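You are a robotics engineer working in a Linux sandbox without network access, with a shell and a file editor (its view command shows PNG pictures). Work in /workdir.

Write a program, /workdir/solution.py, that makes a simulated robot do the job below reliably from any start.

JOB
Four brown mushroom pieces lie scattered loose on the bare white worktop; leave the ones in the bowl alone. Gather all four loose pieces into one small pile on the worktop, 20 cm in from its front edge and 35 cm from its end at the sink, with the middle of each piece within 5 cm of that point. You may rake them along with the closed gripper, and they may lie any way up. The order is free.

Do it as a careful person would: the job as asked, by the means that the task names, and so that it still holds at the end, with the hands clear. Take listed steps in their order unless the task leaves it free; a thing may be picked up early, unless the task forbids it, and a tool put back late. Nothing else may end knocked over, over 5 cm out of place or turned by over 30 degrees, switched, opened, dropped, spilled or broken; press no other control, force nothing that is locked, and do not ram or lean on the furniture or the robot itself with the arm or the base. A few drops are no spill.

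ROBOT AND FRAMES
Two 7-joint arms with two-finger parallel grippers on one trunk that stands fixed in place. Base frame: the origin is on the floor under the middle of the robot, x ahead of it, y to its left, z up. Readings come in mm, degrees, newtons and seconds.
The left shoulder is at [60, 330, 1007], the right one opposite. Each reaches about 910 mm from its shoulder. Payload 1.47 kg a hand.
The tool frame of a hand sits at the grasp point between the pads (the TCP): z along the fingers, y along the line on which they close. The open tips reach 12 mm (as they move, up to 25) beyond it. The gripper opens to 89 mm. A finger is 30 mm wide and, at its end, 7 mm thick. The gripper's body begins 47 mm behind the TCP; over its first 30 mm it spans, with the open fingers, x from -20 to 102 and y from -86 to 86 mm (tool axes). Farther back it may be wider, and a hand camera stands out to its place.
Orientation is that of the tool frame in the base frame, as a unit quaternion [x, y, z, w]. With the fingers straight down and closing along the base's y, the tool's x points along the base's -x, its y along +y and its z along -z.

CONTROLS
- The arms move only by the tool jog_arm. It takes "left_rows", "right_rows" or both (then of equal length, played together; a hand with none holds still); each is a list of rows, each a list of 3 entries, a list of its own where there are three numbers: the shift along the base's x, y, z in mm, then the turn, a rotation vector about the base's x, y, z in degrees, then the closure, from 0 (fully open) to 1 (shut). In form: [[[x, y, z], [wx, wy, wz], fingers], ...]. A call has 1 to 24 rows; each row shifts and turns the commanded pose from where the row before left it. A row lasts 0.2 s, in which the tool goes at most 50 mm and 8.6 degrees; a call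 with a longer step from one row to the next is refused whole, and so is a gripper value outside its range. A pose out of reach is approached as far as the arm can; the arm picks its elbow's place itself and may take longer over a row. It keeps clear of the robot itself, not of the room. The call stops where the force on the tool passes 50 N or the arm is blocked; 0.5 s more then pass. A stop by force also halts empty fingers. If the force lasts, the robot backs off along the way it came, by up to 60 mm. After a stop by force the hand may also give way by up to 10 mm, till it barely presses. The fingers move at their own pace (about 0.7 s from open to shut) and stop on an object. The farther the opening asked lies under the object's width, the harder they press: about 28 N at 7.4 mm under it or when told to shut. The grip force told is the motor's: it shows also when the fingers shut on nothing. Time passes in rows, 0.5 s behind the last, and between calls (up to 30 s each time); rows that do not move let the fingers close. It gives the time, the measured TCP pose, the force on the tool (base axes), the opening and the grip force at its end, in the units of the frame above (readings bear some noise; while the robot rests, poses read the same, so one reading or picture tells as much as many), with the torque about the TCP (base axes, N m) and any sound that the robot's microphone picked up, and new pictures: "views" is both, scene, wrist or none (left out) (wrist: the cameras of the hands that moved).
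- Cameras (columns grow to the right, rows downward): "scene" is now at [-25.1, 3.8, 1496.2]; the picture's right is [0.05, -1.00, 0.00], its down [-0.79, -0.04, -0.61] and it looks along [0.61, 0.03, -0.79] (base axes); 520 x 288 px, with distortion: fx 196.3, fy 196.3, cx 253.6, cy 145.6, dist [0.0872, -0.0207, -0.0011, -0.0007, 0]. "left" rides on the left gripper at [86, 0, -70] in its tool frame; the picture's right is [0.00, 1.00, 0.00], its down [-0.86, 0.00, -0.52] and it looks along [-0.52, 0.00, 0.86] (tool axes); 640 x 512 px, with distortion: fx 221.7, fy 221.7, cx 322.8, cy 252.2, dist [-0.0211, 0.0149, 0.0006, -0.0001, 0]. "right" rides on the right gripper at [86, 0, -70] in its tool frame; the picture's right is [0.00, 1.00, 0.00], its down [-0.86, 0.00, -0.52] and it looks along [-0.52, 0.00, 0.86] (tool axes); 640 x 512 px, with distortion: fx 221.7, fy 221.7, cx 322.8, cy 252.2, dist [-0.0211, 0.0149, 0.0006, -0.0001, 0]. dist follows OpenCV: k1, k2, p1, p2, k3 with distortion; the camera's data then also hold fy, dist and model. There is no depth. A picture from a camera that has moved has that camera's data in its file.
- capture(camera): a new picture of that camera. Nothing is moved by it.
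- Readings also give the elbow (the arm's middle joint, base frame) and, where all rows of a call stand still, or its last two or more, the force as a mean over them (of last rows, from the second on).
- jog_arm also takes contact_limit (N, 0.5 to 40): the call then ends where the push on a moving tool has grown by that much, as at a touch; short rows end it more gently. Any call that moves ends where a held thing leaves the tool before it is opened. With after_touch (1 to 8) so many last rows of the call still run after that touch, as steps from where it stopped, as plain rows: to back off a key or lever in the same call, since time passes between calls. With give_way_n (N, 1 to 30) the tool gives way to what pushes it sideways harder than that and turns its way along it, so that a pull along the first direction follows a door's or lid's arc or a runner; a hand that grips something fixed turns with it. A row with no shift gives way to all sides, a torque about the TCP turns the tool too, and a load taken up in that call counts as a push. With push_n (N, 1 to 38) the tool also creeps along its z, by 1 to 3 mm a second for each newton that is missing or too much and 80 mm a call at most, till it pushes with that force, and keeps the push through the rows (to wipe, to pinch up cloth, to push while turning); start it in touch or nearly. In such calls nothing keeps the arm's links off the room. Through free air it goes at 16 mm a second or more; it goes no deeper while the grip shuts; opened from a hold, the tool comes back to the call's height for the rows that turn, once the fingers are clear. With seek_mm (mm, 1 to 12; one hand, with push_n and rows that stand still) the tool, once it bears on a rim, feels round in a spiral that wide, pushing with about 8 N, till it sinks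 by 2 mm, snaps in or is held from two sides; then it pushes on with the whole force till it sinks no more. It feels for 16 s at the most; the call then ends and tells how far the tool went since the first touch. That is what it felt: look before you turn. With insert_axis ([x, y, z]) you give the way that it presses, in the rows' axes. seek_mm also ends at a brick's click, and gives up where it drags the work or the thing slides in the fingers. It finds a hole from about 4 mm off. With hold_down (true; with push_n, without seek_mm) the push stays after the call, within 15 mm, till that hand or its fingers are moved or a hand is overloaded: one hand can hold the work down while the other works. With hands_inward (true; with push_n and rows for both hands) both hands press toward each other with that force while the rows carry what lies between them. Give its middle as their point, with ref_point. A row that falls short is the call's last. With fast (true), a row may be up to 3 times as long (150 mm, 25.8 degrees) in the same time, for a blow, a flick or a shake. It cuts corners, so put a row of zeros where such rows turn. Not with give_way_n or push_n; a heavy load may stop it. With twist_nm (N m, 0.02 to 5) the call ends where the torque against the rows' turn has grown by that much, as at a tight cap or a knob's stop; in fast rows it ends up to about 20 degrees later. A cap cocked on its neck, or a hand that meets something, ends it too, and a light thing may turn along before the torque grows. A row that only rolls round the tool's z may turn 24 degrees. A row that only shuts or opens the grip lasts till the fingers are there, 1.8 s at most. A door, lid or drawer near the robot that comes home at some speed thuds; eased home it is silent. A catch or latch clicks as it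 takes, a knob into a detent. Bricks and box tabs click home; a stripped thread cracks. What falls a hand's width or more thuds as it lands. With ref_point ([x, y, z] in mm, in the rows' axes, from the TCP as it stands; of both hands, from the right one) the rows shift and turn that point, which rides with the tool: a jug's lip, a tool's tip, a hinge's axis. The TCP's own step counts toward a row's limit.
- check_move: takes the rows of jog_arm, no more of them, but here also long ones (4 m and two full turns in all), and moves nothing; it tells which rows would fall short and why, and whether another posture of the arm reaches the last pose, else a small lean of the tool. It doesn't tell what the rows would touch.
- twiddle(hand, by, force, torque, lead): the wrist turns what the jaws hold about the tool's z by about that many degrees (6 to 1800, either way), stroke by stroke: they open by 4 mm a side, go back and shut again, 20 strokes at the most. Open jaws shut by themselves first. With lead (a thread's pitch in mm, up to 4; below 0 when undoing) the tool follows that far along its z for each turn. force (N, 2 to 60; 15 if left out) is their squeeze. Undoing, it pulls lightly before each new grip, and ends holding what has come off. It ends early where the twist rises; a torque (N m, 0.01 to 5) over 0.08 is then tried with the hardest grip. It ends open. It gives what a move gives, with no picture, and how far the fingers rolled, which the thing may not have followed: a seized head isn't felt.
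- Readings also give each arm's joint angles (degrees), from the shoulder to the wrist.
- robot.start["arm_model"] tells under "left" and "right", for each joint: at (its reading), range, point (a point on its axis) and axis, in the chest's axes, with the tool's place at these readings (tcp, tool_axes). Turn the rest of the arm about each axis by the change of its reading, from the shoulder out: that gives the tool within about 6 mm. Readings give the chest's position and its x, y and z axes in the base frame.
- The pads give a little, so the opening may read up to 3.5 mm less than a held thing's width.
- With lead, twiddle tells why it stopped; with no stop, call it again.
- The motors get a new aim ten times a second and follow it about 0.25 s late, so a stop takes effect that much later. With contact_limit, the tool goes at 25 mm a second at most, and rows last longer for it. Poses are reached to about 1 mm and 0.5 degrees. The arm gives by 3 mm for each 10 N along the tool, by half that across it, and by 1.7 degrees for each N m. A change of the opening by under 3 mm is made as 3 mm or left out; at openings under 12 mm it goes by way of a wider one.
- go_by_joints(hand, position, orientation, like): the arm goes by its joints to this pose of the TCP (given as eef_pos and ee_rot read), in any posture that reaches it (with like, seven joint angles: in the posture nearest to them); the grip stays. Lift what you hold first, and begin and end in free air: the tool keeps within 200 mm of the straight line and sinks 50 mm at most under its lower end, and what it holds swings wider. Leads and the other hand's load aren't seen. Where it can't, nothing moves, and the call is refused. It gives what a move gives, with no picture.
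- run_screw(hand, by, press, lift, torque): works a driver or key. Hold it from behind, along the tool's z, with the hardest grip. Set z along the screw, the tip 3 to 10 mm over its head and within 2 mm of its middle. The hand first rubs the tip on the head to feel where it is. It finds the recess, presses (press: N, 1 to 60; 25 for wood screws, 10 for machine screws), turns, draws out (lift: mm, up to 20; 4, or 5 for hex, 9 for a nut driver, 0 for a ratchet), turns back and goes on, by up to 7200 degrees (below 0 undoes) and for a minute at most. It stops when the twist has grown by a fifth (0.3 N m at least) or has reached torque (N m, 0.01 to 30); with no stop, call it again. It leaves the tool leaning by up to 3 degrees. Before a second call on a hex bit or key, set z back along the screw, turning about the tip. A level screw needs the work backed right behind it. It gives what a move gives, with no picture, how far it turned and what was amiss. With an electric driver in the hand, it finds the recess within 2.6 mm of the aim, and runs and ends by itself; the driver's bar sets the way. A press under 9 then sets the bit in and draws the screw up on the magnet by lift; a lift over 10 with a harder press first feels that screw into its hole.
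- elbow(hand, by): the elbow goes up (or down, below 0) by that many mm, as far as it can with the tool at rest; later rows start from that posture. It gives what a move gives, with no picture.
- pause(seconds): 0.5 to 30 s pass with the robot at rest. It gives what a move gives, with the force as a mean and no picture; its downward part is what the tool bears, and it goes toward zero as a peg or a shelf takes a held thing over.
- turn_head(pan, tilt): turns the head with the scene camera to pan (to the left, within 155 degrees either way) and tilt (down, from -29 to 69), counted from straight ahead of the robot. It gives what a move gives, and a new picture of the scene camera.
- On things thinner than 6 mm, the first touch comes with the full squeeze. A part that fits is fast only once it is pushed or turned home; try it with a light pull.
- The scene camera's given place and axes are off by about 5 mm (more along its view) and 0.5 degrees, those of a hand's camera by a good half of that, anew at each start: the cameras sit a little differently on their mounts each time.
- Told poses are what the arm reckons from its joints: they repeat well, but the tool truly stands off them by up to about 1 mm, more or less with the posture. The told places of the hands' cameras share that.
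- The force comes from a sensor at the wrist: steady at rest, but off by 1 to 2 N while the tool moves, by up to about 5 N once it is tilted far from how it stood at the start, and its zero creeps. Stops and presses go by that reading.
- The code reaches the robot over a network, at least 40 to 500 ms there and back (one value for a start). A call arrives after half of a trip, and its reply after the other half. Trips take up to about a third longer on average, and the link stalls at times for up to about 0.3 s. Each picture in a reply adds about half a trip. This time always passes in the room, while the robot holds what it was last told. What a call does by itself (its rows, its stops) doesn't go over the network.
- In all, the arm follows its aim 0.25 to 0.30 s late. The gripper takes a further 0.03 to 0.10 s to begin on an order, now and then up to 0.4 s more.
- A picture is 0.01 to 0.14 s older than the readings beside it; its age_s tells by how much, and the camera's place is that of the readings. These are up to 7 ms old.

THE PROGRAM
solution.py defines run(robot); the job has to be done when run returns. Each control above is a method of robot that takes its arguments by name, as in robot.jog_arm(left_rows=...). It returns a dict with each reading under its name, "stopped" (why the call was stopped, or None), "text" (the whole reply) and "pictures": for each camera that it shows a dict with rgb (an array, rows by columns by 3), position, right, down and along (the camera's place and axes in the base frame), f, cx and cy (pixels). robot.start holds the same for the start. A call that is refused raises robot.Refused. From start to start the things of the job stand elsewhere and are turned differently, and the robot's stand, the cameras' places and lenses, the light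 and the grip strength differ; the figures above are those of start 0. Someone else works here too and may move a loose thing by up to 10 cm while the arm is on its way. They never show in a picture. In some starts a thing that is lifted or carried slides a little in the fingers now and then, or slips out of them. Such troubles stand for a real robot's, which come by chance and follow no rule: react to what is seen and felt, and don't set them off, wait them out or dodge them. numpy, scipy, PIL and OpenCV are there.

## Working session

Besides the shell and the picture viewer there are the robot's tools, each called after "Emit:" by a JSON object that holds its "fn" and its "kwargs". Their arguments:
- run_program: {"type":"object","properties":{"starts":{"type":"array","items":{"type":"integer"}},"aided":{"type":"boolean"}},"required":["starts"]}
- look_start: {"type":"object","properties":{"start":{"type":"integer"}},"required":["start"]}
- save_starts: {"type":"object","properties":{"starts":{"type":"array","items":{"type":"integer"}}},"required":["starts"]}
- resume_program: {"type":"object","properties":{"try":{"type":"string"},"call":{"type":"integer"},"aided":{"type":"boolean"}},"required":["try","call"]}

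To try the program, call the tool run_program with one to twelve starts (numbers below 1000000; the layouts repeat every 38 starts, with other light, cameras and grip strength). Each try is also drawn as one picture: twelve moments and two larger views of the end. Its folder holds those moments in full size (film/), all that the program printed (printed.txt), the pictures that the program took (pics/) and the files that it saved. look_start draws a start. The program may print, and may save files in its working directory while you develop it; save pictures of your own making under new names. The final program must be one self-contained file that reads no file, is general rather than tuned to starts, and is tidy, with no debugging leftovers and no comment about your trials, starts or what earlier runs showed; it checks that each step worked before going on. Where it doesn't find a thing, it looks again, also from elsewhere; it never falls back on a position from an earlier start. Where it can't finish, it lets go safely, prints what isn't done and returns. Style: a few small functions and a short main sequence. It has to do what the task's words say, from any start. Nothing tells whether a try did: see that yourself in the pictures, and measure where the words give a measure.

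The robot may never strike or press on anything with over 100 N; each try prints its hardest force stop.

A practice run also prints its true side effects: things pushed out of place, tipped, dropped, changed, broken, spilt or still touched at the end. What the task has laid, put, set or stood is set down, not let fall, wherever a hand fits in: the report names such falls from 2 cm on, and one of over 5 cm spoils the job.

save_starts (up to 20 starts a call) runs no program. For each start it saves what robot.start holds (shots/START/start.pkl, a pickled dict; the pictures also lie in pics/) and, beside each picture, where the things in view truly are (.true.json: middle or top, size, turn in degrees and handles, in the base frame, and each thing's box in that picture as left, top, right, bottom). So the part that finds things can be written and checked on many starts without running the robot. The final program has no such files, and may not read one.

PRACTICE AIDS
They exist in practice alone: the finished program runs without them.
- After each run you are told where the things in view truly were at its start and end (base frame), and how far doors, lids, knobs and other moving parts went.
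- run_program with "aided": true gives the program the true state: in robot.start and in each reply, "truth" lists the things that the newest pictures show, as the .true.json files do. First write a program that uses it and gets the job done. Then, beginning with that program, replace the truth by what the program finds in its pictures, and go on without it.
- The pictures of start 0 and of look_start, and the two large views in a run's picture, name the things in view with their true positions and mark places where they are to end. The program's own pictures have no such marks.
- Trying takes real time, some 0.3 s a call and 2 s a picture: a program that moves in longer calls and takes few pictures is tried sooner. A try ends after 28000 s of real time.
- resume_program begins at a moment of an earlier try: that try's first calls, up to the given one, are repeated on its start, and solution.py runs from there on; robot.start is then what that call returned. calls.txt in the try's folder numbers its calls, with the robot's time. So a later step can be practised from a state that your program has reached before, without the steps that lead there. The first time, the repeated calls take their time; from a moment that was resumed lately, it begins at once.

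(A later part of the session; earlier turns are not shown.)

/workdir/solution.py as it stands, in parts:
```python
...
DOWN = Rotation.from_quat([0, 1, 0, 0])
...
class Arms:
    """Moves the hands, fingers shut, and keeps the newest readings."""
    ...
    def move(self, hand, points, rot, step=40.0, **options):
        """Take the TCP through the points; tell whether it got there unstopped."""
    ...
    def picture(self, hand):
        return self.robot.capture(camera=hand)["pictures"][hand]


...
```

Emit:
{"fn": "run_program", "kwargs": {"starts": [0,8]}}

```text
start 0: the program ran to its end; ended at 236 s after 171 calls; force stops 0; side effects: none; picture: runs/005_start0/film.png
truly, at the start (base frame, mm): mushroom piece middle [502.0, 121.0, 856.0], turned -16.0 degrees; right worktop top [719.0, 37.0, 850.0], turned -85.0 degrees; mushroom piece middle [528.0, -121.0, 856.0], turned 46.0 degrees; mushroom piece middle [735.0, 126.0, 856.0], turned 27.0 degrees; mushroom piece middle [723.0, -124.0, 855.0], turned -85.0 degrees; trivet middle [703.0, 267.0, 859.0], turned -85.0 degrees
truly, at the end (base frame, mm): mushroom piece middle [587.0, 22.0, 856.0], turned 33.0 degrees; right worktop top [719.0, 37.0, 850.0], turned -85.0 degrees; mushroom piece middle [589.0, 2.0, 856.0], turned 56.0 degrees; mushroom piece middle [619.0, 31.0, 856.0], turned -4.0 degrees; mushroom piece middle [609.0, -8.0, 855.0], turned -113.0 degrees; trivet middle [703.0, 267.0, 859.0], turned -85.0 degrees
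truly, parts that move: right food cupboard door turns from 0 (shut) to 108 (open) degrees: 0 at the start, 0 to 0 on the way, 0 at the end; left food cupboard door turns from 0 (shut) to 108 (open) degrees: 0 at the start, 0 to 0 on the way, 0 at the end
 the commanded pose now lies on the row's line, as far along as the tool got [745.  131.8 874.8]
touch 1.6921632639061954 correction [3.8 0.2]
   push [753.4 139. ] gap 11.3 offset -0.5 left 173 [0.0, 0.5, -0.2] 877.4
   push [730.7 119.5] gap 9.2 offset -13.4 left 143 [0.0, 0.3, 0.1] 875.3
   push [708. 115.] gap 10.6 offset 0.6 left 123 [0.0, 0.5, -0.1] 876.6
   push [693.9 100.7] gap 10.4 offset 0.0 left 103 [-0.1, 0.3, 0.2] 877.3
   push [679.9  86.4] gap 11.4 offset -1.2 left 83 [0.1, 0.5, 0.3] 875.6
   push [666.   71.8] gap 9.9 offset -2.4 left 63 [0.2, 0.7, -0.1] 875.9
   push [652.4  57. ] gap 9.4 offset -4.3 left 43 [0.2, 0.5, 0.6] 876.9
lost
survey [([602.0, 9.0], 378, 39), ([722.0, -124.0], 195, 197)] True
option 128 right [ 722. -124.] [-0.98 -0.22] [ 745. -119.] [ 674. -135.] [-0.22  0.98 -0.  ] [ 0.33  0.07 -0.94] True
stopped stopped in row 8 (right hand): the force on the tool changed by as much as was asked; the commanded pose now lies on the row's line, as far along as the tool got [ 740.2 -119.   875.2]
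touch -0.44443637960171145 correction [-1.7 -0.1]
   push [ 743.1 -118.9] gap 10.4 offset -1.3 left 71 [-0.2, 0.4, 0.0] 876.2
   push [ 714.  -126.1] gap 9.1 offset -0.3 left 41 [-0.1, 0.3, -0.3] 877.2
   push [ 694.4 -130.3] gap 9.2 offset 1.7 left 21 [0.0, 0.1, -0.2] 876.7
   push [ 674.6 -133.3] gap 10.7 offset 4.2 left 1 [-0.2, 0.3, -0.6] 876.8
survey [([602.0, 9.0], 375, 39), ([655.0, -144.0], 174, 179)] True
option 13 right [ 655. -144.] [-0.34  0.94] [ 664. -169.] [610. -18.] [0.94 0.34 0.  ] [ 0.  0. -1.] True
stopped stopped in row 7 (right hand): the force on the tool changed by as much as was asked; the commanded pose now lies on the row's line, as far along as the tool got [ 664.6 -169.5  875.1]
touch 0.0 correction [-1.8  5.5]
   push [ 662.2 -163.7] gap 11.3 offset -0.5 left 155 [0.1, -0.2, -0.2] 876.5
   push [ 652.  -135.5] gap 0.7 offset -4.8 left 125 [-0.2, 0.0, 0.1] 877.0
   push [ 649.  -115.3] gap 0.1 offset -2.0 left 105 [0.2, 0.0, 0.2] 876.7
   push [641.2 -96.9] gap 1.1 offset -2.7 left 85 [-0.6, -0.4, 1.9] 876.7
   push [635.6 -77.6] gap 0.1 offset -2.0 left 65 [-0.7, -1.1, 4.1] 876.6
   push [627.2 -59.4] gap -1.0 offset -4.1 left 45 [0.2, -0.9, 2.3] 876.5
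   push [621.3 -40.3] gap 1.2 offset -0.6 left 25 [-0.1, -0.2, 0.5] 876.7
   push [612.3 -22.2] gap -1.0 offset 3.1 left 5 [-0.8, 0.6, 2.5] 876.5
survey [([596.0, 3.0], 446, 34), ([618.0, 30.0], 96, 39)] True
Done: the four pieces lie in one pile at the goal.

start 8: the program ran to its end; ended at 382 s after 279 calls; force stops 0; side effects: none; picture: runs/005_start8/film.png
truly, at the start (base frame, mm): mushroom piece middle [449.0, 153.0, 856.0], turned 51.0 degrees; right worktop top [625.0, -38.0, 850.0], turned -97.0 degrees; mushroom piece middle [391.0, -197.0, 856.0], turned -179.0 degrees; mushroom piece middle [650.0, 69.0, 856.0], turned -94.0 degrees; mushroom piece middle [615.0, -203.0, 855.0], turned -138.0 degrees; trivet middle [656.0, 190.0, 859.0], turned -97.0 degrees; rice bowl middle [810.0, -261.0, 877.0], turned -97.0 degrees
truly, at the end (base frame, mm): mushroom piece middle [496.0, -22.0, 856.0], turned -10.0 degrees; right worktop top [625.0, -38.0, 850.0], turned -97.0 degrees; mushroom piece middle [478.0, -61.0, 855.0], turned 178.0 degrees; mushroom piece middle [533.0, -37.0, 856.0], turned 10.0 degrees; mushroom piece middle [501.0, -69.0, 855.0], turned -110.0 degrees; trivet middle [656.0, 190.0, 859.0], turned -97.0 degrees
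truly, parts that move: right food cupboard door turns from 0 (shut) to 108 (open) degrees: 0 at the start, 0 to 0 on the way, 0 at the end; right ring key slides from 0 (shut) to 2 (open) mm: -0 at the start, -0 to -0 on the way, -0 at the end; left food cupboard door turns from 0 (shut) to 108 (open) degrees: 0 at the start, 0 to 0 on the way, 0 at the end
hand): the force on the tool changed by as much as was asked; the commanded pose now lies on the row's line, as far along as the tool got [547.8  83.5 873.1]
touch -0.8620828913067271 correction [ 0.1 -1.3]
   push [548.2  81.9] gap 11.3 offset 0.0 left 108 [-1.0, 0.0, -0.2] 874.4
   push [537.9  53.7] gap 12.3 offset 4.1 left 78 [-1.2, 0.1, -0.2] 874.3
   push [533.8  33.9] gap 14.2 offset 13.3 left 58 [-0.9, 0.0, -0.1] 874.9
   push [534.1  12.5] gap 13.2 offset 7.0 left 38 [-1.0, -0.1, -0.1] 874.4
   push [528.5  -6.7] gap 13.4 offset -2.0 left 18 [-1.1, 0.0, -0.2] 874.6
survey [([487.0, -64.0], 146, 36), ([493.0, -24.0], 144, 40), ([531.0, -39.0], 108, 41), ([611.0, -205.0], 163, 208)] True
option 107 right [ 611. -205.] [0.1 1. ] [ 608. -228.] [ 620. -115.] [-1.   0.1  0. ] [ 0.  0. -1.] True
stopped stopped in row 7 (right hand): the force on the tool changed by as much as was asked; the commanded pose now lies on the row's line, as far along as the tool got [ 610.6 -230.4  873.2]
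touch -0.09999999999990905 correction [3.  3.3]
   push [ 611.4 -224.6] gap 10.6 offset -0.8 left 110 [-1.0, 0.1, 0.0] 874.0
   push [ 613.5 -194.6] gap -0.1 offset 0.1 left 80 [-0.8, -0.1, -0.4] 874.9
   push [ 615.  -174.7] gap -0.2 offset -0.6 left 60 [-0.8, 0.1, 0.0] 875.0
   push [ 616.4 -154.7] gap -0.1 offset -0.4 left 40 [-0.6, -0.5, -0.1] 875.1
   push [ 617.8 -134.8] gap 0.0 offset 0.7 left 20 [-0.8, 0.0, -0.1] 874.8
survey [([487.0, -64.0], 141, 36), ([493.0, -25.0], 143, 39), ([530.0, -39.0], 107, 40), ([618.0, -106.0], 139, 143)] True
option 19 left [ 618. -106.] [-0.89  0.46] [ 638. -117.] [527. -59.] [-0.46 -0.89  0.  ] [ 0.3  -0.16 -0.94] True
stopped stopped in row 8 (left hand): the force on the tool changed by as much as was asked; the commanded pose now lies on the row's line, as far along as the tool got [ 632.4 -111.6  873.3]
touch -0.5444363796017342 correction [-3.1  3.8]
   push [ 634.8 -113. ] gap 18.9 offset 3.6 left 121 [0.2, 0.1, -0.4] 874.7
   push [ 606.7 -101.9] gap 14.8 offset 3.3 left 91 [0.2, -0.1, -0.5] 874.0
   push [588.  -94.5] gap 12.6 offset 3.7 left 71 [0.4, 0.1, -0.2] 875.5
   push [569.6 -86.5] gap 13.1 offset 3.4 left 51 [0.3, 0.1, -0.4] 874.6
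   push [552.1 -76.9] gap 13.7 offset 4.5 left 31 [0.2, 0.1, -0.3] 875.0
   push [534.9 -66.5] gap 12.5 offset 9.8 left 11 [0.1, 0.1, -0.5] 874.6
survey [([488.0, -66.0], 298, 45), ([493.0, -24.0], 144, 40), ([530.0, -39.0], 103, 40)] True
Done: the four pieces lie in one pile at the goal.
```

```bash
cd /workdir; cut -c1-200 runs/005_start0/printed.txt | grep -v '^stopped stopped in row [0-9]* (.* hand): the force on the tool changed' | head -60; echo; cut -c1-200 runs/005_start8/printed.txt | grep -v '^stopped' | head -70
```

```text
edges 30.78800623991244 3.517109291156235
felt 853.0 -2.8999999999999773
edges 30.71172718341503 3.26081632297982
top Top(corner=array([ 433.24837681, -358.20782235]), axes=array([[ 0.9958844 ,  0.09063258],
       [-0.09063258,  0.9958844 ]]), z=np.float64(850.1), goal=array([600.70385346,   8.4782332 ]))
survey [([499.0, 120.0], 142, 165), ([528.0, -125.0], 144, 169), ([724.0, -126.0], 192, 198), ([733.0, 125.0], 94, 188)] True
option 1 right [ 528. -125.] [0.48 0.88] [ 515. -149.] [587. -16.] [-0.88  0.48  0.  ] [ 0.  0. -1.] True
touch -0.20000000000004547 correction [2.6 5.7]
   push [ 517.8 -143.1] gap 10.8 offset 0.8 left 145 [0.1, 0.2, -0.1] 875.8
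   push [ 532.3 -116.9] gap 4.1 offset 0.3 left 115 [0.1, 0.4, 0.1] 877.4
   push [542.  -99.3] gap 10.1 offset -7.3 left 95 [-0.1, 0.0, 0.3] 876.4
   push [556.4 -84.4] gap 9.1 offset -10.7 left 75 [0.1, 0.1, -0.2] 876.3
   push [571.  -69.6] gap 10.8 offset -12.8 left 55 [0.0, -0.1, 0.0] 875.5
   push [586.7 -55.3] gap 7.1 offset -8.8 left 35 [0.1, 0.0, 0.3] 877.1
   push [598.9 -39.2] gap 5.1 offset -8.3 left 15 [-0.6, -0.1, 1.5] 877.2
survey [([499.0, 120.0], 142, 166), ([617.0, -37.0], 138, 63), ([724.0, -126.0], 195, 198), ([733.0, 125.0], 90, 188)] True
option 2 left [499. 120.] [ 0.67 -0.74] [483. 139.] [582.  29.] [-0.74 -0.67  0.  ] [ 0.  0. -1.] True
touch -0.39999999999997726 correction [ 0.6 -1.3]
   push [483.2 137.4] gap 10.0 offset 0.7 left 146 [0.1, -0.2, 0.0] 875.9
   push [503.3 115.1] gap 7.0 offset 4.9 left 116 [0.1, -0.2, 0.3] 876.1
   push [519.8 103. ] gap 7.9 offset 11.8 left 96 [-0.1, -0.3, -0.2] 876.5
   push [539.2  93.7] gap 7.4 offset 7.1 left 76 [0.1, -0.1, -0.4] 876.2
   push [553.7  79.8] gap 7.2 offset 7.5 left 56 [-0.3, -0.2, 0.1] 876.6
   push [568.5  66.2] gap 8.3 offset 8.7 left 36 [-1.7, -0.2, 3.7] 876.2
   push [584.1  53.4] gap 7.9 offset 9.7 left 16 [-0.7, -0.5, 1.8] 876.4
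survey [([617.0, -37.0], 137, 63), ([616.0, 45.0], 129, 58), ([724.0, -126.0], 197, 200), ([733.0, 125.0], 93, 188)] True
option 9 left [617. -37.] [-0.34  0.94] [625. -60.] [610. -18.] [-0.94 -0.34  0.  ] [ 0.12 -0.32 -0.94] True
touch -0.3444363796018024 correction [-1.9  3.3]
   push [623.3 -56.3] gap 12.6 offset 1.4 left 41 [-0.2, -0.2, 0.0] 876.2
   push [614.6 -27.6] gap 10.0 offset 6.3 left 11 [-0.2, 0.1, -0.2] 876.9
survey [([599.0, -5.0], 139, 28), ([615.0, 45.0], 131, 58), ([723.0, -126.0], 194, 198), ([733.0, 125.0], 94, 188)] True
option 10 right [615.  45.] [-0.38 -0.93] [626.  71.] [611.  34.] [-0.93  0.38 -0.  ] [ 0.13  0.32 -0.94] True
touch -0.6444363796017569 correction [3.  1.6]
   push [629.2  72.7] gap 10.8 offset -0.5 left 42 [0.0, 0.4, -0.1] 876.3
   push [616.8  45.4] gap 9.4 offset -3.6 left 12 [0.1, 0.4, -0.2] 876.9
survey [([595.0, 1.0], 266, 31), ([724.0, -126.0], 193, 198), ([734.0, 126.0], 100, 189)] True
option 49 left [ 724. -126.] [-0.68  0.74] [ 742. -145.] [620. -12.] [-0.74 -0.68  0.  ] [ 0.43 -0.47 -0.77] True
touch 4.392163263906241 correction [-4.3  5.7]
survey [([596.0, 0.0], 271, 32), ([722.0, -124.0], 194, 196), ([734.0, 125.0], 97, 188)] True
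option 49 right [734. 125.] [-0.75 -0.66] [750. 139.] [622.  27.] [-0.66  0.75 -0.  ] [ 0.48  0.42 -0.77] True
touch 1.6921632639061954 correction [3.8 0.2]
   push [753.4 139. ] gap 11.3 offset -0.5 left 173 [0.0, 0.5, -0.2] 877.4
   push [730.7 119.5] gap 9.2 offset -13.4 left 143 [0.0, 0.3, 0.1] 875.3
   push [708. 115.] gap 10.6 offset 0.6 left 123 [0.0, 0.5, -0.1] 876.6
   push [693.9 100.7] gap 10.4 offset 0.0 left 103 [-0.1, 0.3, 0.2] 877.3
   push [679.9  86.4] gap 11.4 offset -1.2 left 83 [0.1, 0.5, 0.3] 875.6
   push [666.   71.8] gap 9.9 offset -2.4 left 63 [0.2, 0.7, -0.1] 875.9
   push [652.4  57. ] gap 9.4 offset -4.3 left 43 [0.2, 0.5, 0.6] 876.9
lost
survey [([602.0, 9.0], 378, 39), ([722.0, -124.0], 195, 197)] True
option 128 right [ 722. -124.] [-0.98 -0.22] [ 745. -119.] [ 674. -135.] [-0.22  0.98 -0.  ] [ 0.33  0.07 -0.94] True
touch -0.44443637960171145 correction [-1.7 -0.1]
   push [ 743.1 -118.9] gap 10.4 offset -1.3 left 71 [-0.2, 0.4, 0.0] 876.2
   push [ 714.  -126.1] gap 9.1 offset -0.3 left 41 [-0.1, 0.3, -0.3] 877.2
   push [ 694.4 -130.3] gap 9.2 offset 1.7 left 21 [0.0, 0.1, -0.2] 876.7
   push [ 674.6 -133.3] gap 10.7 offset 4.2 left 1 [-0.2, 0.3, -0.6] 876.8
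survey [([602.0, 9.0], 375, 39), ([655.0, -144.0], 174, 179)] True
option 13 right [ 655. -144.] [-0.34  0.94] [ 664. -169.] [610. -18.] [0.94 0.34 0.  ] [ 0.  0. -1.] True
touch 0.0 correction [-1.8  5.5]
   push [ 662.2 -163.7] gap 11.3 offset -0.5 left 155 [0.1, -0.2, -0.2] 876.5

edges 29.194974324704752 3.830347396898519
felt 847.0 1.2999999999999545
edges 29.153389770620805 3.8010098610876666
top Top(corner=array([ 266.48139329, -372.89766294]), axes=array([[ 0.9945219 , -0.10452846],
       [ 0.10452846,  0.9945219 ]]), z=np.float64(848.3), goal=array([501.97073451, -45.72069222]))
survey [([388.0, -198.0], 167, 204), ([447.0, 150.0], 160, 216), ([612.0, -205.0], 168, 208), ([648.0, 68.0], 123, 197)] True
option 1 left [447. 150.] [ 0.27 -0.96] [441. 172.] [494. -19.] [-0.96 -0.27  0.  ] [ 0.  0. -1.] True
touch 0.8000000000000682 correction [1.3 1.2]
   push [442.6 173.2] gap 10.5 offset 2.1 left 199 [-0.1, 0.2, 0.3] 875.7
   push [450.1 144.1] gap 5.4 offset 0.2 left 169 [0.4, -0.2, 0.3] 875.9
survey [([388.0, -197.0], 171, 204), ([457.0, 132.0], 162, 196), ([612.0, -204.0], 170, 208), ([647.0, 68.0], 127, 198)] True
option 1 left [457. 132.] [ 0.24 -0.97] [452. 154.] [495. -19.] [-0.97 -0.24  0.  ] [ 0.  0. -1.] True
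touch 0.6000000000000227 correction [ 1.  -0.3]
   push [452.6 153.4] gap 12.4 offset 1.0 left 177 [0.1, -0.1, 0.1] 875.2
survey [([388.0, -197.0], 171, 204), ([463.0, 112.0], 163, 173), ([612.0, -204.0], 169, 208), ([647.0, 68.0], 127, 197)] True
option 1 left [463. 112.] [ 0.24 -0.97] [458. 132.] [495. -19.] [-0.97 -0.24  0.  ] [ 0.  0. -1.] True
touch 0.6000000000000227 correction [1.  0.8]
   push [458.8 133. ] gap 12.4 offset -0.2 left 156 [0.1, 0.1, 0.2] 874.7
   push [465.8 103.9] gap 3.3 offset 0.6 left 126 [-0.1, 0.3, 2.5] 876.3
   push [470.4  84.4] gap 5.6 offset 4.1 left 106 [0.2, 0.2, 0.6] 875.4
   push [478.2  65.7] gap 5.5 offset 5.7 left 86 [0.2, 0.1, 0.4] 875.6
   push [486.   47.1] gap 6.3 offset 11.8 left 66 [0.3, 0.0, 0.1] 874.6
   push [496.8  29.1] gap 7.2 offset 10.5 left 46 [0.3, 0.3, 0.0] 875.3
   push [506.2  10.8] gap 2.7 offset 5.2 left 26 [-0.1, -0.2, 0.6] 876.3
   push [510.5  -8.7] gap 6.0 offset 11.2 left 6 [0.2, -0.2, 0.1] 874.6
survey [([388.0, -197.0], 170, 204), ([527.0, -23.0], 154, 51), ([612.0, -204.0], 171, 208), ([647.0, 68.0], 129, 198)] True
option 2 right [ 388. -197.] [0.6 0.8] [ 373. -217.] [485. -68.] [-0.8  0.6  0. ] [ 0.  0. -1.] True
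touch 1.400000000000091 correction [4.4 0.2]
   push [ 377.8 -216.3] gap 9.6 offset 0.7 left 183 [-0.6, 0.0, -0.1] 875.6
survey [([400.0, -184.0], 167, 185), ([527.0, -23.0], 153, 51), ([612.0, -205.0], 165, 208), ([647.0, 68.0], 128, 197)] True
option 2 right [ 400. -184.] [0.59 0.81] [ 386. -203.] [485. -68.] [-0.81  0.59  0.  ] [ 0.  0. -1.] True
touch 1.2000000000000455 correction [4.4 1.2]
   push [ 390.6 -201.9] gap 10.4 offset 0.4 left 164 [-0.5, -0.1, 0.0] 876.0
survey [([412.0, -168.0], 166, 165), ([527.0, -23.0], 152, 51), ([612.0, -205.0], 167, 208), ([647.0, 68.0], 126, 197)] True
option 2 right [ 412. -168.] [0.59 0.8 ] [ 398. -187.] [485. -68.] [-0.8   0.59  0.  ] [ 0.  0. -1.] True
touch 1.2000000000000455 correction [4.6 1. ]
   push [ 402.4 -185.8] gap 10.0 offset 0.2 left 144 [-0.4, 0.3, 0.0] 875.7
survey [([420.0, -158.0], 162, 151), ([527.0, -23.0], 152, 51), ([612.0, -205.0], 167, 208), ([647.0, 68.0], 125, 197)] True
option 2 right [ 420. -158.] [0.59 0.81] [ 407. -176.] [485. -68.] [-0.81  0.59  0.  ] [ 0.  0. -1.] True
touch 1.2000000000000455 correction [4.1 0.5]
   push [ 410.7 -175.4] gap 9.6 offset 0.4 left 131 [-0.4, -0.3, -0.3] 875.5
   push [ 427.9 -150.9] gap -1.2 offset 2.1 left 101 [-0.1, 0.0, 0.2] 877.3
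survey [([435.0, -136.0], 161, 125), ([528.0, -23.0], 152, 51), ([612.0, -205.0], 168, 208), ([648.0, 68.0], 128, 198)] True
option 2 right [ 435. -136.] [0.59 0.8 ] [ 422. -154.] [485. -68.] [-0.8   0.59  0.  ] [ 0.  0. -1.] True
touch 1.1000000000000227 correction [ 4.2 -0.1]
   push [ 426.  -154.4] gap 10.0 offset 1.3 left 105 [-0.2, -0.1, -0.1] 876.3
survey [([445.0, -124.0], 161, 110), ([527.0, -24.0], 150, 51), ([612.0, -205.0], 164, 208), ([647.0, 68.0], 125, 197)] True
option 2 right [ 445. -124.] [0.59 0.8 ] [ 431. -142.] [485. -68.] [-0.8   0.59  0.  ] [ 0.  0. -1.] True
touch 1.3000000000000682 correction [ 3.6 -0.2]
   push [ 434.7 -142. ] gap 10.4 offset 0.9 left 89 [-0.2, -0.2, -0.3] 875.8
   push [ 451.9 -117.4] gap -0.8 offset 2.5 left 59 [-0.7, -0.7, 1.1] 876.9
survey [([457.0, -104.0], 153, 87), ([527.0, -23.0], 148, 51), ([612.0, -205.0], 168, 208), ([647.0, 68.0], 124, 197)] True
option 2 right [ 457. -104.] [0.61 0.79] [ 443. -122.] [485. -68.] [-0.79  0.61  0.  ] [ 0.  0. -1.] True
touch 1.3000000000000682 correction [ 4.  -0.5]
   push [ 447.5 -122.7] gap 10.0 offset 0.1 left 66 [-0.1, -0.1, -0.1] 876.0
   push [464.5 -97.9] gap 0.4 offset 1.2 left 36 [-1.2, -0.1, 2.5] 877.2
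survey [([474.0, -84.0], 150, 60), ([527.0, -23.0], 149, 51), ([612.0, -205.0], 167, 208), ([647.0, 68.0], 127, 198)] True
option 2 right [474. -84.] [0.6 0.8] [ 461. -101.] [485. -68.] [-0.8  0.6  0. ] [ 0.  0. -1.] True
touch 1.6000000000000227 correction [ 2.3 -1.3]
   push [ 462.9 -102.2] gap 10.4 offset -0.4 left 41 [-0.8, 0.1, -0.5] 876.0
   push [479.1 -76.9] gap -0.4 offset -0.6 left 11 [-0.4, -0.2, 0.6] 877.2
survey [([487.0, -63.0], 152, 36), ([528.0, -23.0], 149, 51), ([612.0, -205.0], 167, 208), ([648.0, 68.0], 126, 197)] True
option 2 right [528. -23.] [-0.75 -0.66] [548.  -5.] [523. -27.] [-0.66  0.75  0.  ] [ 0.  0. -1.] True
touch 2.300000000000068 correction [ 2.3 -2.6]
   push [550.2  -7.9] gap 10.2 offset 1.0 left 33 [-0.6, -0.2, -0.3] 876.7
   push [525.  -24.7] gap 4.8 offset -10.5 left 3 [-0.5, -0.1, -0.5] 877.2
survey [([487.0, -64.0], 149, 36), ([494.0, -23.0], 143, 39), ([612.0, -205.0], 165, 208), ([647.0, 68.0], 126, 197)] True
option 33 left [ 612. -205.] [-0.57  0.82] [ 626. -226.] [518. -69.] [-0.82 -0.57 -0.  ] [ 0.28 -0.41 -0.87] True
touch 5.449364905389075 correction [-1.5  7.7]
survey [([487.0, -63.0], 150, 36), ([494.0, -23.0], 142, 39), ([611.0, -204.0], 171, 207), ([647.0, 68.0], 127, 197)] True
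```

View /workdir/runs/005_start0/film.png

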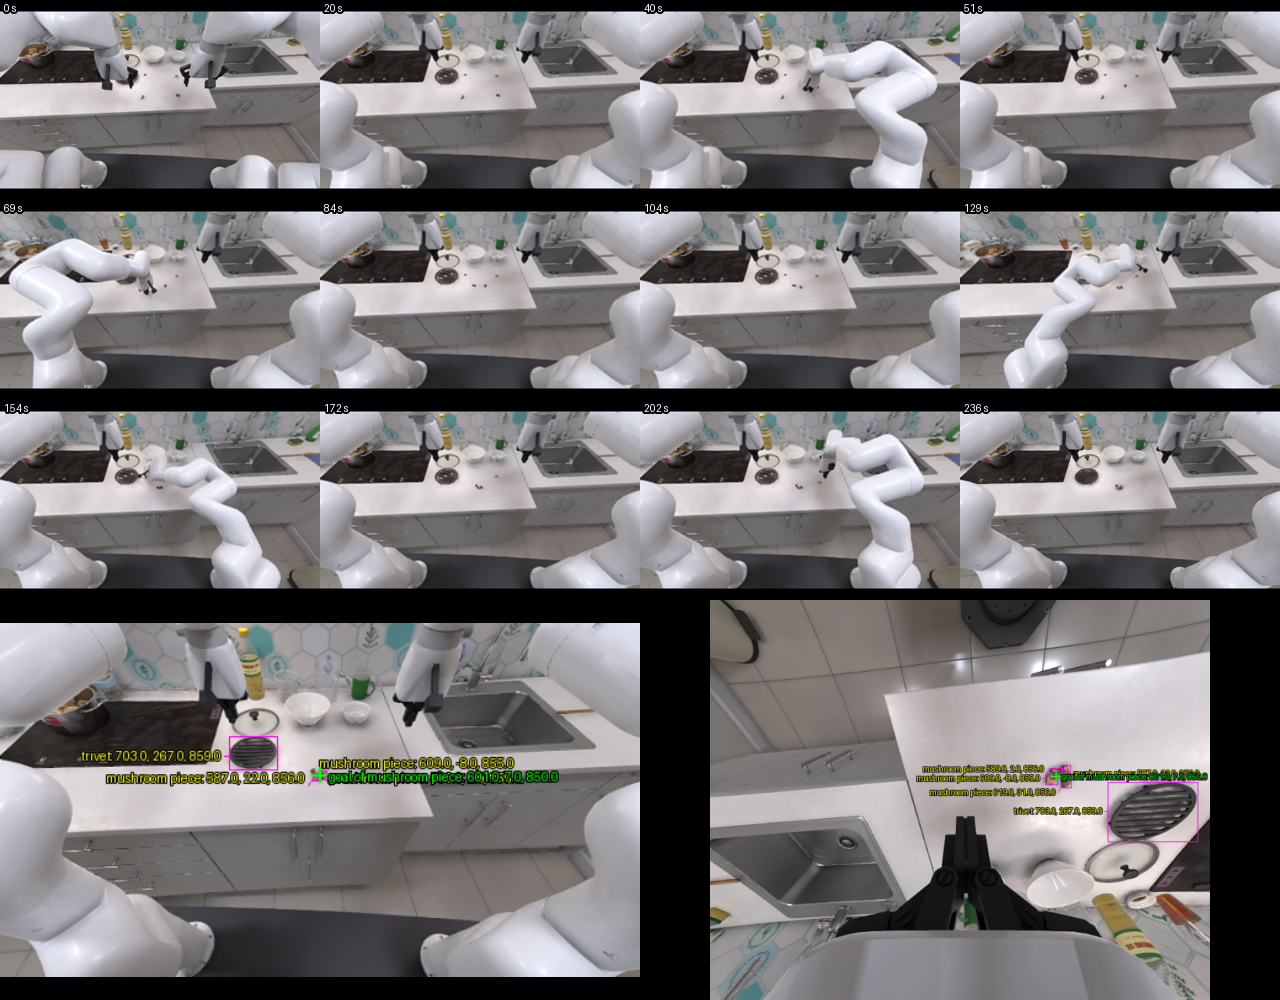

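```bash
cd /workdir; grep -n '^stopped' runs/005_start8/printed.txt | cut -c1-60,170-260 | head -24; ls runs/005_start8/pics | grep png | tr '\n' ' '; sed -n 1,60p runs/005_start8/calls.txt | tr '\n' ';'
```

```text
2:stopped stopped in row 19 (right hand): the force on the tgot [462.  -41.6 873.3]
9:stopped stopped in row 7 (left hand): the force on the toot [440.6 177.9 874.1]
13:stopped stopped in row 2 (left hand): the force on the toot [448.2 149.3 875.8]
16:stopped stopped in row 7 (left hand): the force on the toot [451.4 159.1 873.9]
19:stopped stopped in row 5 (left hand): the force on the toot [457.9 129.7 876.5]
22:stopped stopped in row 7 (left hand): the force on the toot [458.2 139.5 873.9]
34:stopped stopped in row 7 (right hand): the force on the tgot [ 374.3 -221.3  874.7]
37:stopped stopped in row 5 (right hand): the force on the tgot [ 391.1 -197.6  877. ]
40:stopped stopped in row 6 (right hand): the force on the tgot [ 387.6 -206.3  874.5]
43:stopped stopped in row 5 (right hand): the force on the tgot [ 405.2 -181.7  877.2]
46:stopped stopped in row 6 (right hand): the force on the tgot [ 399.1 -190.7  874.5]
49:stopped stopped in row 5 (right hand): the force on the tgot [ 410.5 -172.8  876.7]
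52:stopped stopped in row 6 (right hand): the force on the tgot [ 406.8 -180.6  874.5]
56:stopped stopped in row 3 (right hand): the force on the tgot [ 426.1 -153.2  875.7]
59:stopped stopped in row 7 (right hand): the force on the tgot [ 422.4 -158.8  874.4]
62:stopped stopped in row 5 (right hand): the force on the tgot [ 435.6 -140.1  876. ]
65:stopped stopped in row 6 (right hand): the force on the tgot [ 431.1 -146.6  874.6]
69:stopped stopped in row 3 (right hand): the force on the tgot [ 448.2 -121.6  875.9]
72:stopped stopped in row 6 (right hand): the force on the tgot [ 444.4 -126.6  874.6]
76:stopped stopped in row 3 (right hand): the force on the tgot [464.  -99.3 876.2]
79:stopped stopped in row 7 (right hand): the force on the tgot [ 459.3 -106.7  874.9]
83:stopped stopped in row 3 (right hand): the force on the tgot [477.3 -79.8 876.5]
86:stopped stopped in row 4 (right hand): the force on the tgot [553.8  -3.7 875.6]
92:stopped stopped in row 4 (left hand): the force on the toot [ 619.9 -212.   878.4]
000_left.png 000_right.png 000_scene.png 003_left.png 004_right.png 014_left.png 015_right.png 018_left.png 023_left.png 026_left.png 030_left.png 032_right.png 035_left.png 040_left.png 045_left.png 046_right.png 050_left.png 055_left.png 057_left.png 060_left.png 062_left.png 065_left.png 067_left.png 070_left.png 072_left.png 078_left.png 079_right.png 083_right.png 088_right.png 093_left.png 094_right.png 098_right.png 103_right.png 108_left.png 109_right.png 112_right.png 117_right.png 122_left.png 123_right.png 126_right.png 131_right.png 133_right.png 138_left.png 139_right.png 142_right.png 147_right.png 152_left.png 153_right.png 156_right.png 161_right.png 163_right.png 167_left.png 168_right.png 172_right.png 176_right.png 178_right.png 183_left.png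 184_right.png 187_right.png 192_right.png 194_right.png 198_left.png 200_right.png 203_right.png 207_right.png 210_right.png 215_left.png 216_right.png 219_left.png 225_left.png 226_right.png 229_left.png 234_left.png 236_left.png 238_left.png 240_left.png 242_left.png 248_left.png 249_right.png 252_right.png 257_right.png 259_right.png 261_right.png 263_right.png 265_right.png 271_left.png 272_right.png 275_right.png 279_right.png 281_right.png 284_right.png 286_right.png 288_right.png 293_left.png 294_right.png 297_left.png 302_left.png 304_left.png 306_left.png 308_left.png 310_left.png 312_left.png 318_left.png 319_right.png 1 1.8 s jog_arm;2 3.3 s jog_arm;3 3.6 s capture;4 4.0 s capture;5 7.4 s jog_arm;6 9.4 s jog_arm;7 13.9 s jog_arm;8 15.2 s jog_arm;9 17.0 s jog_arm;10 19.6 s jog_arm;11 19.8 s capture;12 20.2 s capture;13 20.9 s check_move;14 22.9 s jog_arm;15 23.1 s capture;16 26.1 s jog_arm;17 28.2 s jog_arm;18 29.1 s jog_arm;19 29.4 s capture;20 31.9 s jog_arm;21 32.2 s capture;22 33.4 s jog_arm;23 34.8 s jog_arm;24 36.7 s jog_arm;25 37.0 s capture;26 37.3 s capture;27 38.3 s check_move;28 40.3 s jog_arm;29 40.5 s capture;30 43.5 s jog_arm;31 45.6 s jog_arm;32 46.6 s jog_arm;33 46.8 s capture;34 49.8 s jog_arm;35 51.1 s jog_arm;36 53.1 s jog_arm;37 53.3 s capture;38 53.7 s capture;39 54.6 s check_move;40 56.7 s jog_arm;41 57.0 s capture;42 60.0 s jog_arm;43 62.2 s jog_arm;44 63.1 s jog_arm;45 63.4 s capture;46 65.8 s jog_arm;47 66.1 s capture;48 68.1 s jog_arm;49 68.3 s capture;50 70.6 s jog_arm;51 70.9 s capture;52 73.2 s jog_arm;53 73.5 s capture;54 76.1 s jog_arm;55 76.4 s capture;56 79.1 s jog_arm;57 79.4 s capture;58 81.7 s jog_arm;59 82.0 s capture;60 83.9 s jog_arm;
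```

```bash
cd /workdir; cat > sheet.py <<'E'
import sys,glob,json,cv2,numpy as np
run=sys.argv[1]; lo=int(sys.argv[2]) if len(sys.argv)>2 else 0; hi=int(sys.argv[3]) if len(sys.argv)>3 else 999
tiles=[]
for f in sorted(glob.glob(run+'/pics/*.png')):
    n=int(f.split('/')[-1][:3])
    j=json.load(open(f[:-4]+'.json'))
    if j['position'][2]>1050 or not lo<=n<=hi: continue
    im=cv2.imread(f)[215:375,222:422].copy()
    cv2.putText(im,f.split('/')[-1][:5],(2,14),0,.5,(0,0,255),1)
    tiles.append(im)
tiles=tiles[:64]
while len(tiles)%8: tiles.append(np.zeros_like(tiles[0]))
cv2.imwrite('pics/a.png',np.vstack([np.hstack(tiles[i:i+8]) for i in range(0,len(tiles),8)]))
E
python sheet.py runs/005_start8
```

```text
(no output)
```

View /workdir/pics/a.png

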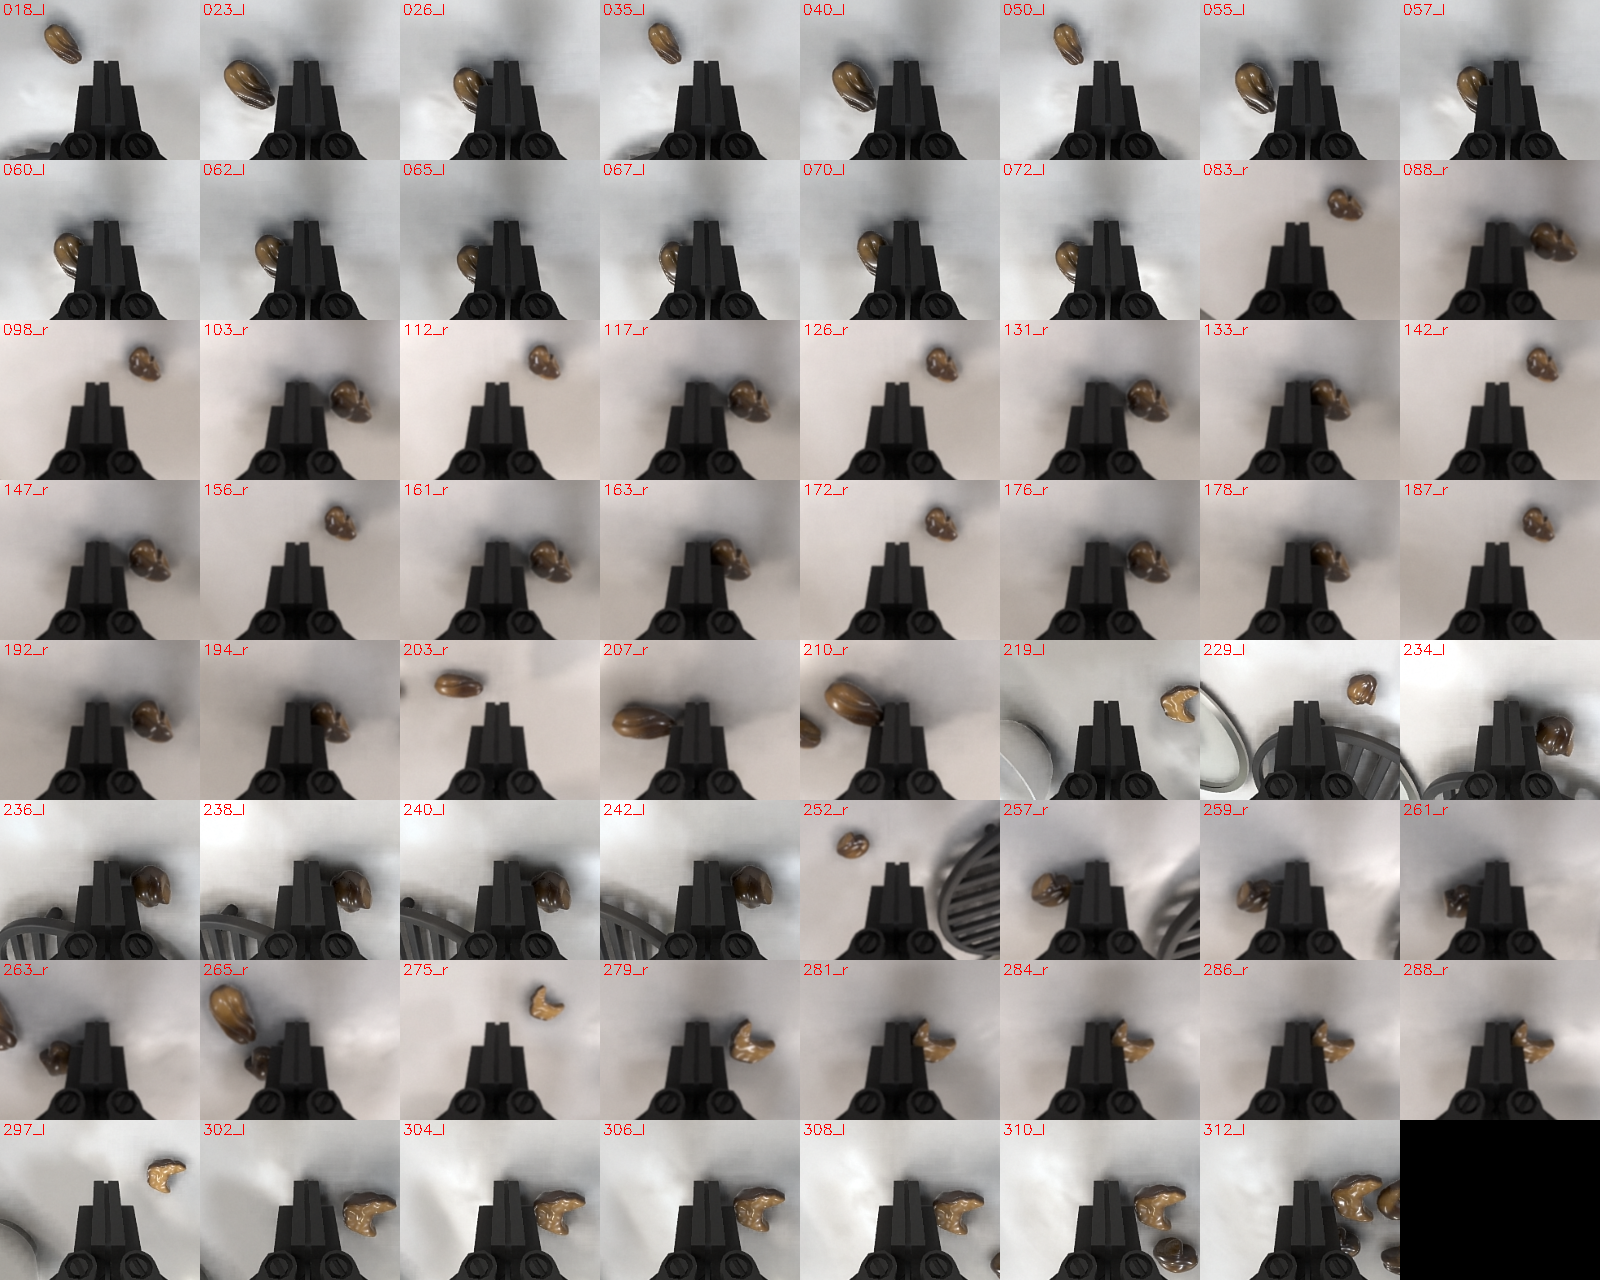

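```bash
cd /workdir; cp solution.py v1.py; cat v1.py > solution.py; cat >> solution.py <<'E'


def run(robot):
    arms = Arms(robot)
    arms.move("left", [np.array([540., 230, 1130])], DOWN)
    arms.move("right", [np.array([490., -120, 1050])], DOWN)
    R1 = Rotation.from_matrix(np.array([[0,0,-1],[-1,0,0],[0,1,0]]).T)
    R2 = Rotation.from_matrix(np.array([[-1,0,0],[0,0,1],[0,1,0]]).T)
    arms.move("right", [np.array([490., -60, 1020])], R2)
    arms.move("right", [np.array([490., 50, 1020])], R2)
    print(arms.now['text'])
    arms.move("left", [np.array([570., 85, 1110]),np.array([570., 85, 1050])], DOWN)
    print(arms.now['text'])
    arms.picture("left")
    arms.move("left", [np.array([570., 85, 1110]),np.array([540., 230, 1130])], DOWN)
    arms.move("right", [np.array([490., 50, 1020])], R1)
    arms.move("left", [np.array([570., 85, 1110]),np.array([570., 85, 1050])], DOWN)
    print(arms.now['text'])
    arms.picture("left")
E
```

```text
(no output)
```

Emit:
{"fn": "run_program", "kwargs": {"starts": [8]}}

```text
start 8: the program ran to its end; ended at 17 s after 10 calls; force stops 0; side effects: none; picture: runs/006_start8/film.png
truly, at the start (base frame, mm): mushroom piece middle [449.0, 153.0, 856.0], turned 51.0 degrees; right worktop top [625.0, -38.0, 850.0], turned -97.0 degrees; mushroom piece middle [391.0, -197.0, 856.0], turned -179.0 degrees; mushroom piece middle [650.0, 69.0, 856.0], turned -94.0 degrees; mushroom piece middle [615.0, -203.0, 855.0], turned -138.0 degrees; trivet middle [656.0, 190.0, 859.0], turned -97.0 degrees; rice bowl middle [810.0, -261.0, 877.0], turned -97.0 degrees
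truly, at the end (base frame, mm): mushroom piece middle [449.0, 153.0, 856.0], turned 51.0 degrees; right worktop top [625.0, -38.0, 850.0], turned -97.0 degrees; mushroom piece middle [391.0, -197.0, 856.0], turned -179.0 degrees; mushroom piece middle [650.0, 69.0, 856.0], turned -94.0 degrees; mushroom piece middle [615.0, -203.0, 855.0], turned -138.0 degrees; trivet middle [656.0, 190.0, 859.0], turned -97.0 degrees; serving bowl middle [829.0, -52.0, 892.0], turned -97.0 degrees; glass pot lid middle [861.0, 176.0, 874.0], turned -97.0 degrees
truly, parts that move: right ring key slides from 0 (shut) to 2 (open) mm: -0 at the start, -0 to -0 on the way, -0 at the end
rce: [0.2, 0.2, -0.1]
left_moment: [-0.04, 0.02, 0.01]
left_gripper_width: 0.0
left_grasp_force: 22.6
left_joint angles: [47.9, 4.9, -38.6, 85.6, 3.1, 90.6, -170.7]
left_elbow: [128.1, 303.0, 1295.0]
right_eef_pos: [490.2, 50.2, 1020.3]
right_ee_rot: [0.0, 0.705, 0.709, 0.001]
right_wrist_force: [0.1, 0.4, 0.0]
right_moment: [0.09, 0.0, 0.02]
right_gripper_width: 0.0
right_grasp_force: 22.8
right_joint angles: [129.5, -95.4, -90.2, 131.3, -23.2, 9.8, -160.9]
right_elbow: [285.9, -522.0, 979.2]
right joints allow a turn about the tool's z of: [360.0, -40.0]
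chest position: [0.0, -0.0, 1006.8]
chest axes: [[1.0, 0.0, 0.0], [0.0, 1.0, 0.0], [0.0, 0.0, 1.0]]
head pan, tilt: [-15.3, 57.1]
clock: 10.2
left_eef_pos: [570.1, 84.8, 1049.3]
left_ee_rot: [-0.002, 1.0, 0.001, -0.002]
left_wrist_force: [0.2, -0.2, 0.2]
left_moment: [0.01, 0.03, 0.01]
left_gripper_width: 0.0
left_grasp_force: 22.7
left_joint angles: [51.8, 20.7, -33.5, 80.1, 11.4, 82.8, -161.3]
left_elbow: [172.0, 234.1, 1266.0]
right_eef_pos: [489.8, 50.0, 1020.2]
right_ee_rot: [0.001, 0.705, 0.709, 0.002]
right_wrist_force: [0.0, 0.4, 0.2]
right_moment: [0.05, -0.01, 0.01]
right_gripper_width: 0.0
right_grasp_force: 22.0
right_joint angles: [129.4, -95.4, -90.2, 131.4, -23.2, 9.6, -160.8]
right_elbow: [285.9, -522.0, 979.2]
left joints allow a turn about the tool's z of: [10.0, -360.0]
chest position: [0.0, -0.0, 1006.8]
chest axes: [[1.0, 0.0, 0.0], [0.0, 1.0, 0.0], [0.0, 0.0, 1.0]]
head pan, tilt: [-15.3, 57.1]
stopped stopped in row 7 (right hand): the arm was blocked; the commanded pose is now the measured one [ 493.7   46.4 1021. ]
clock: 16.6
left_eef_pos: [569.8, 85.3, 1050.3]
left_ee_rot: [0.001, 1.0, -0.001, 0.001]
left_wrist_force: [0.0, -0.1, 0.4]
left_moment: [-0.01, 0.02, 0.01]
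left_gripper_width: 0.0
left_grasp_force: 22.7
left_joint angles: [49.4, 19.7, -30.2, 80.6, 9.9, 82.1, -160.7]
left_elbow: [171.9, 240.0, 1267.0]
right_eef_pos: [492.5, 46.5, 1022.5]
right_ee_rot: [-0.232, 0.668, 0.666, 0.238]
right_wrist_force: [0.0, 0.6, 0.1]
right_moment: [0.06, -0.01, 0.01]
right_gripper_width: 0.0
right_grasp_force: 23.0
right_joint angles: [130.0, -108.7, -88.4, 127.6, -55.8, 18.6, -175.6]
right_elbow: [279.0, -509.2, 914.0]
left joints allow a turn about the tool's z of: [10.0, -360.0]
the right forearm leant on something, up to 9 N
chest position: [-0.1, -0.1, 1006.8]
chest axes: [[1.0, 0.0, 0.0001], [0.0, 1.0, 0.0001], [-0.0001, -0.0001, 1.0]]
head pan, tilt: [-15.3, 57.1]
stops so far: 1
```

```bash
cd /workdir; ls runs/006_start8/pics; cat > side.py <<'E'
import json,glob,cv2,numpy as np
f=sorted(glob.glob('runs/006_start8/pics/*left.png'))[1]
p=json.load(open(f[:-4]+'.json')); im=cv2.imread(f)
xs=np.arange(430,550,.125); ys=np.arange(-40,90,.125)
G=np.stack(np.meshgrid(xs,ys,indexing='ij'),-1)
rays=np.dstack([G,np.full(G.shape[:2],1020.2)])-p['position']
d=rays@p['along'];u=p['cx']+p['f']*(rays@p['right'])/d;v=p['cy']+p['f']*(rays@p['down'])/d
o=cv2.remap(im,u.astype('f'),v.astype('f'),cv2.INTER_CUBIC)
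o=(255*(o/255.)**.45).astype(np.uint8)
for y in range(-35,90,10): cv2.line(o,((y+40)*8,0),((y+40)*8,30),(0,0,255),1); cv2.putText(o,str(y-50),((y+40)*8,45),0,.5,(0,0,255))
for x in range(430,550,10): cv2.line(o,(0,(x-430)*8),(30,(x-430)*8),(0,0,255),1); cv2.putText(o,str(x-490),(35,(x-430)*8),0,.5,(0,0,255))
f2=sorted(glob.glob('runs/006_start8/pics/*left.png'))[2]
b=np.vstack([im,cv2.imread(f2)])[:960]
cv2.imwrite('pics/a.png',np.hstack([o,(255*(b/255.)**.55).astype(np.uint8)]))
E
python side.py
```

```text
000_left.json
000_left.png
000_right.json
000_right.png
000_scene.json
000_scene.png
007_left.json
007_left.png
012_left.json
012_left.png
```

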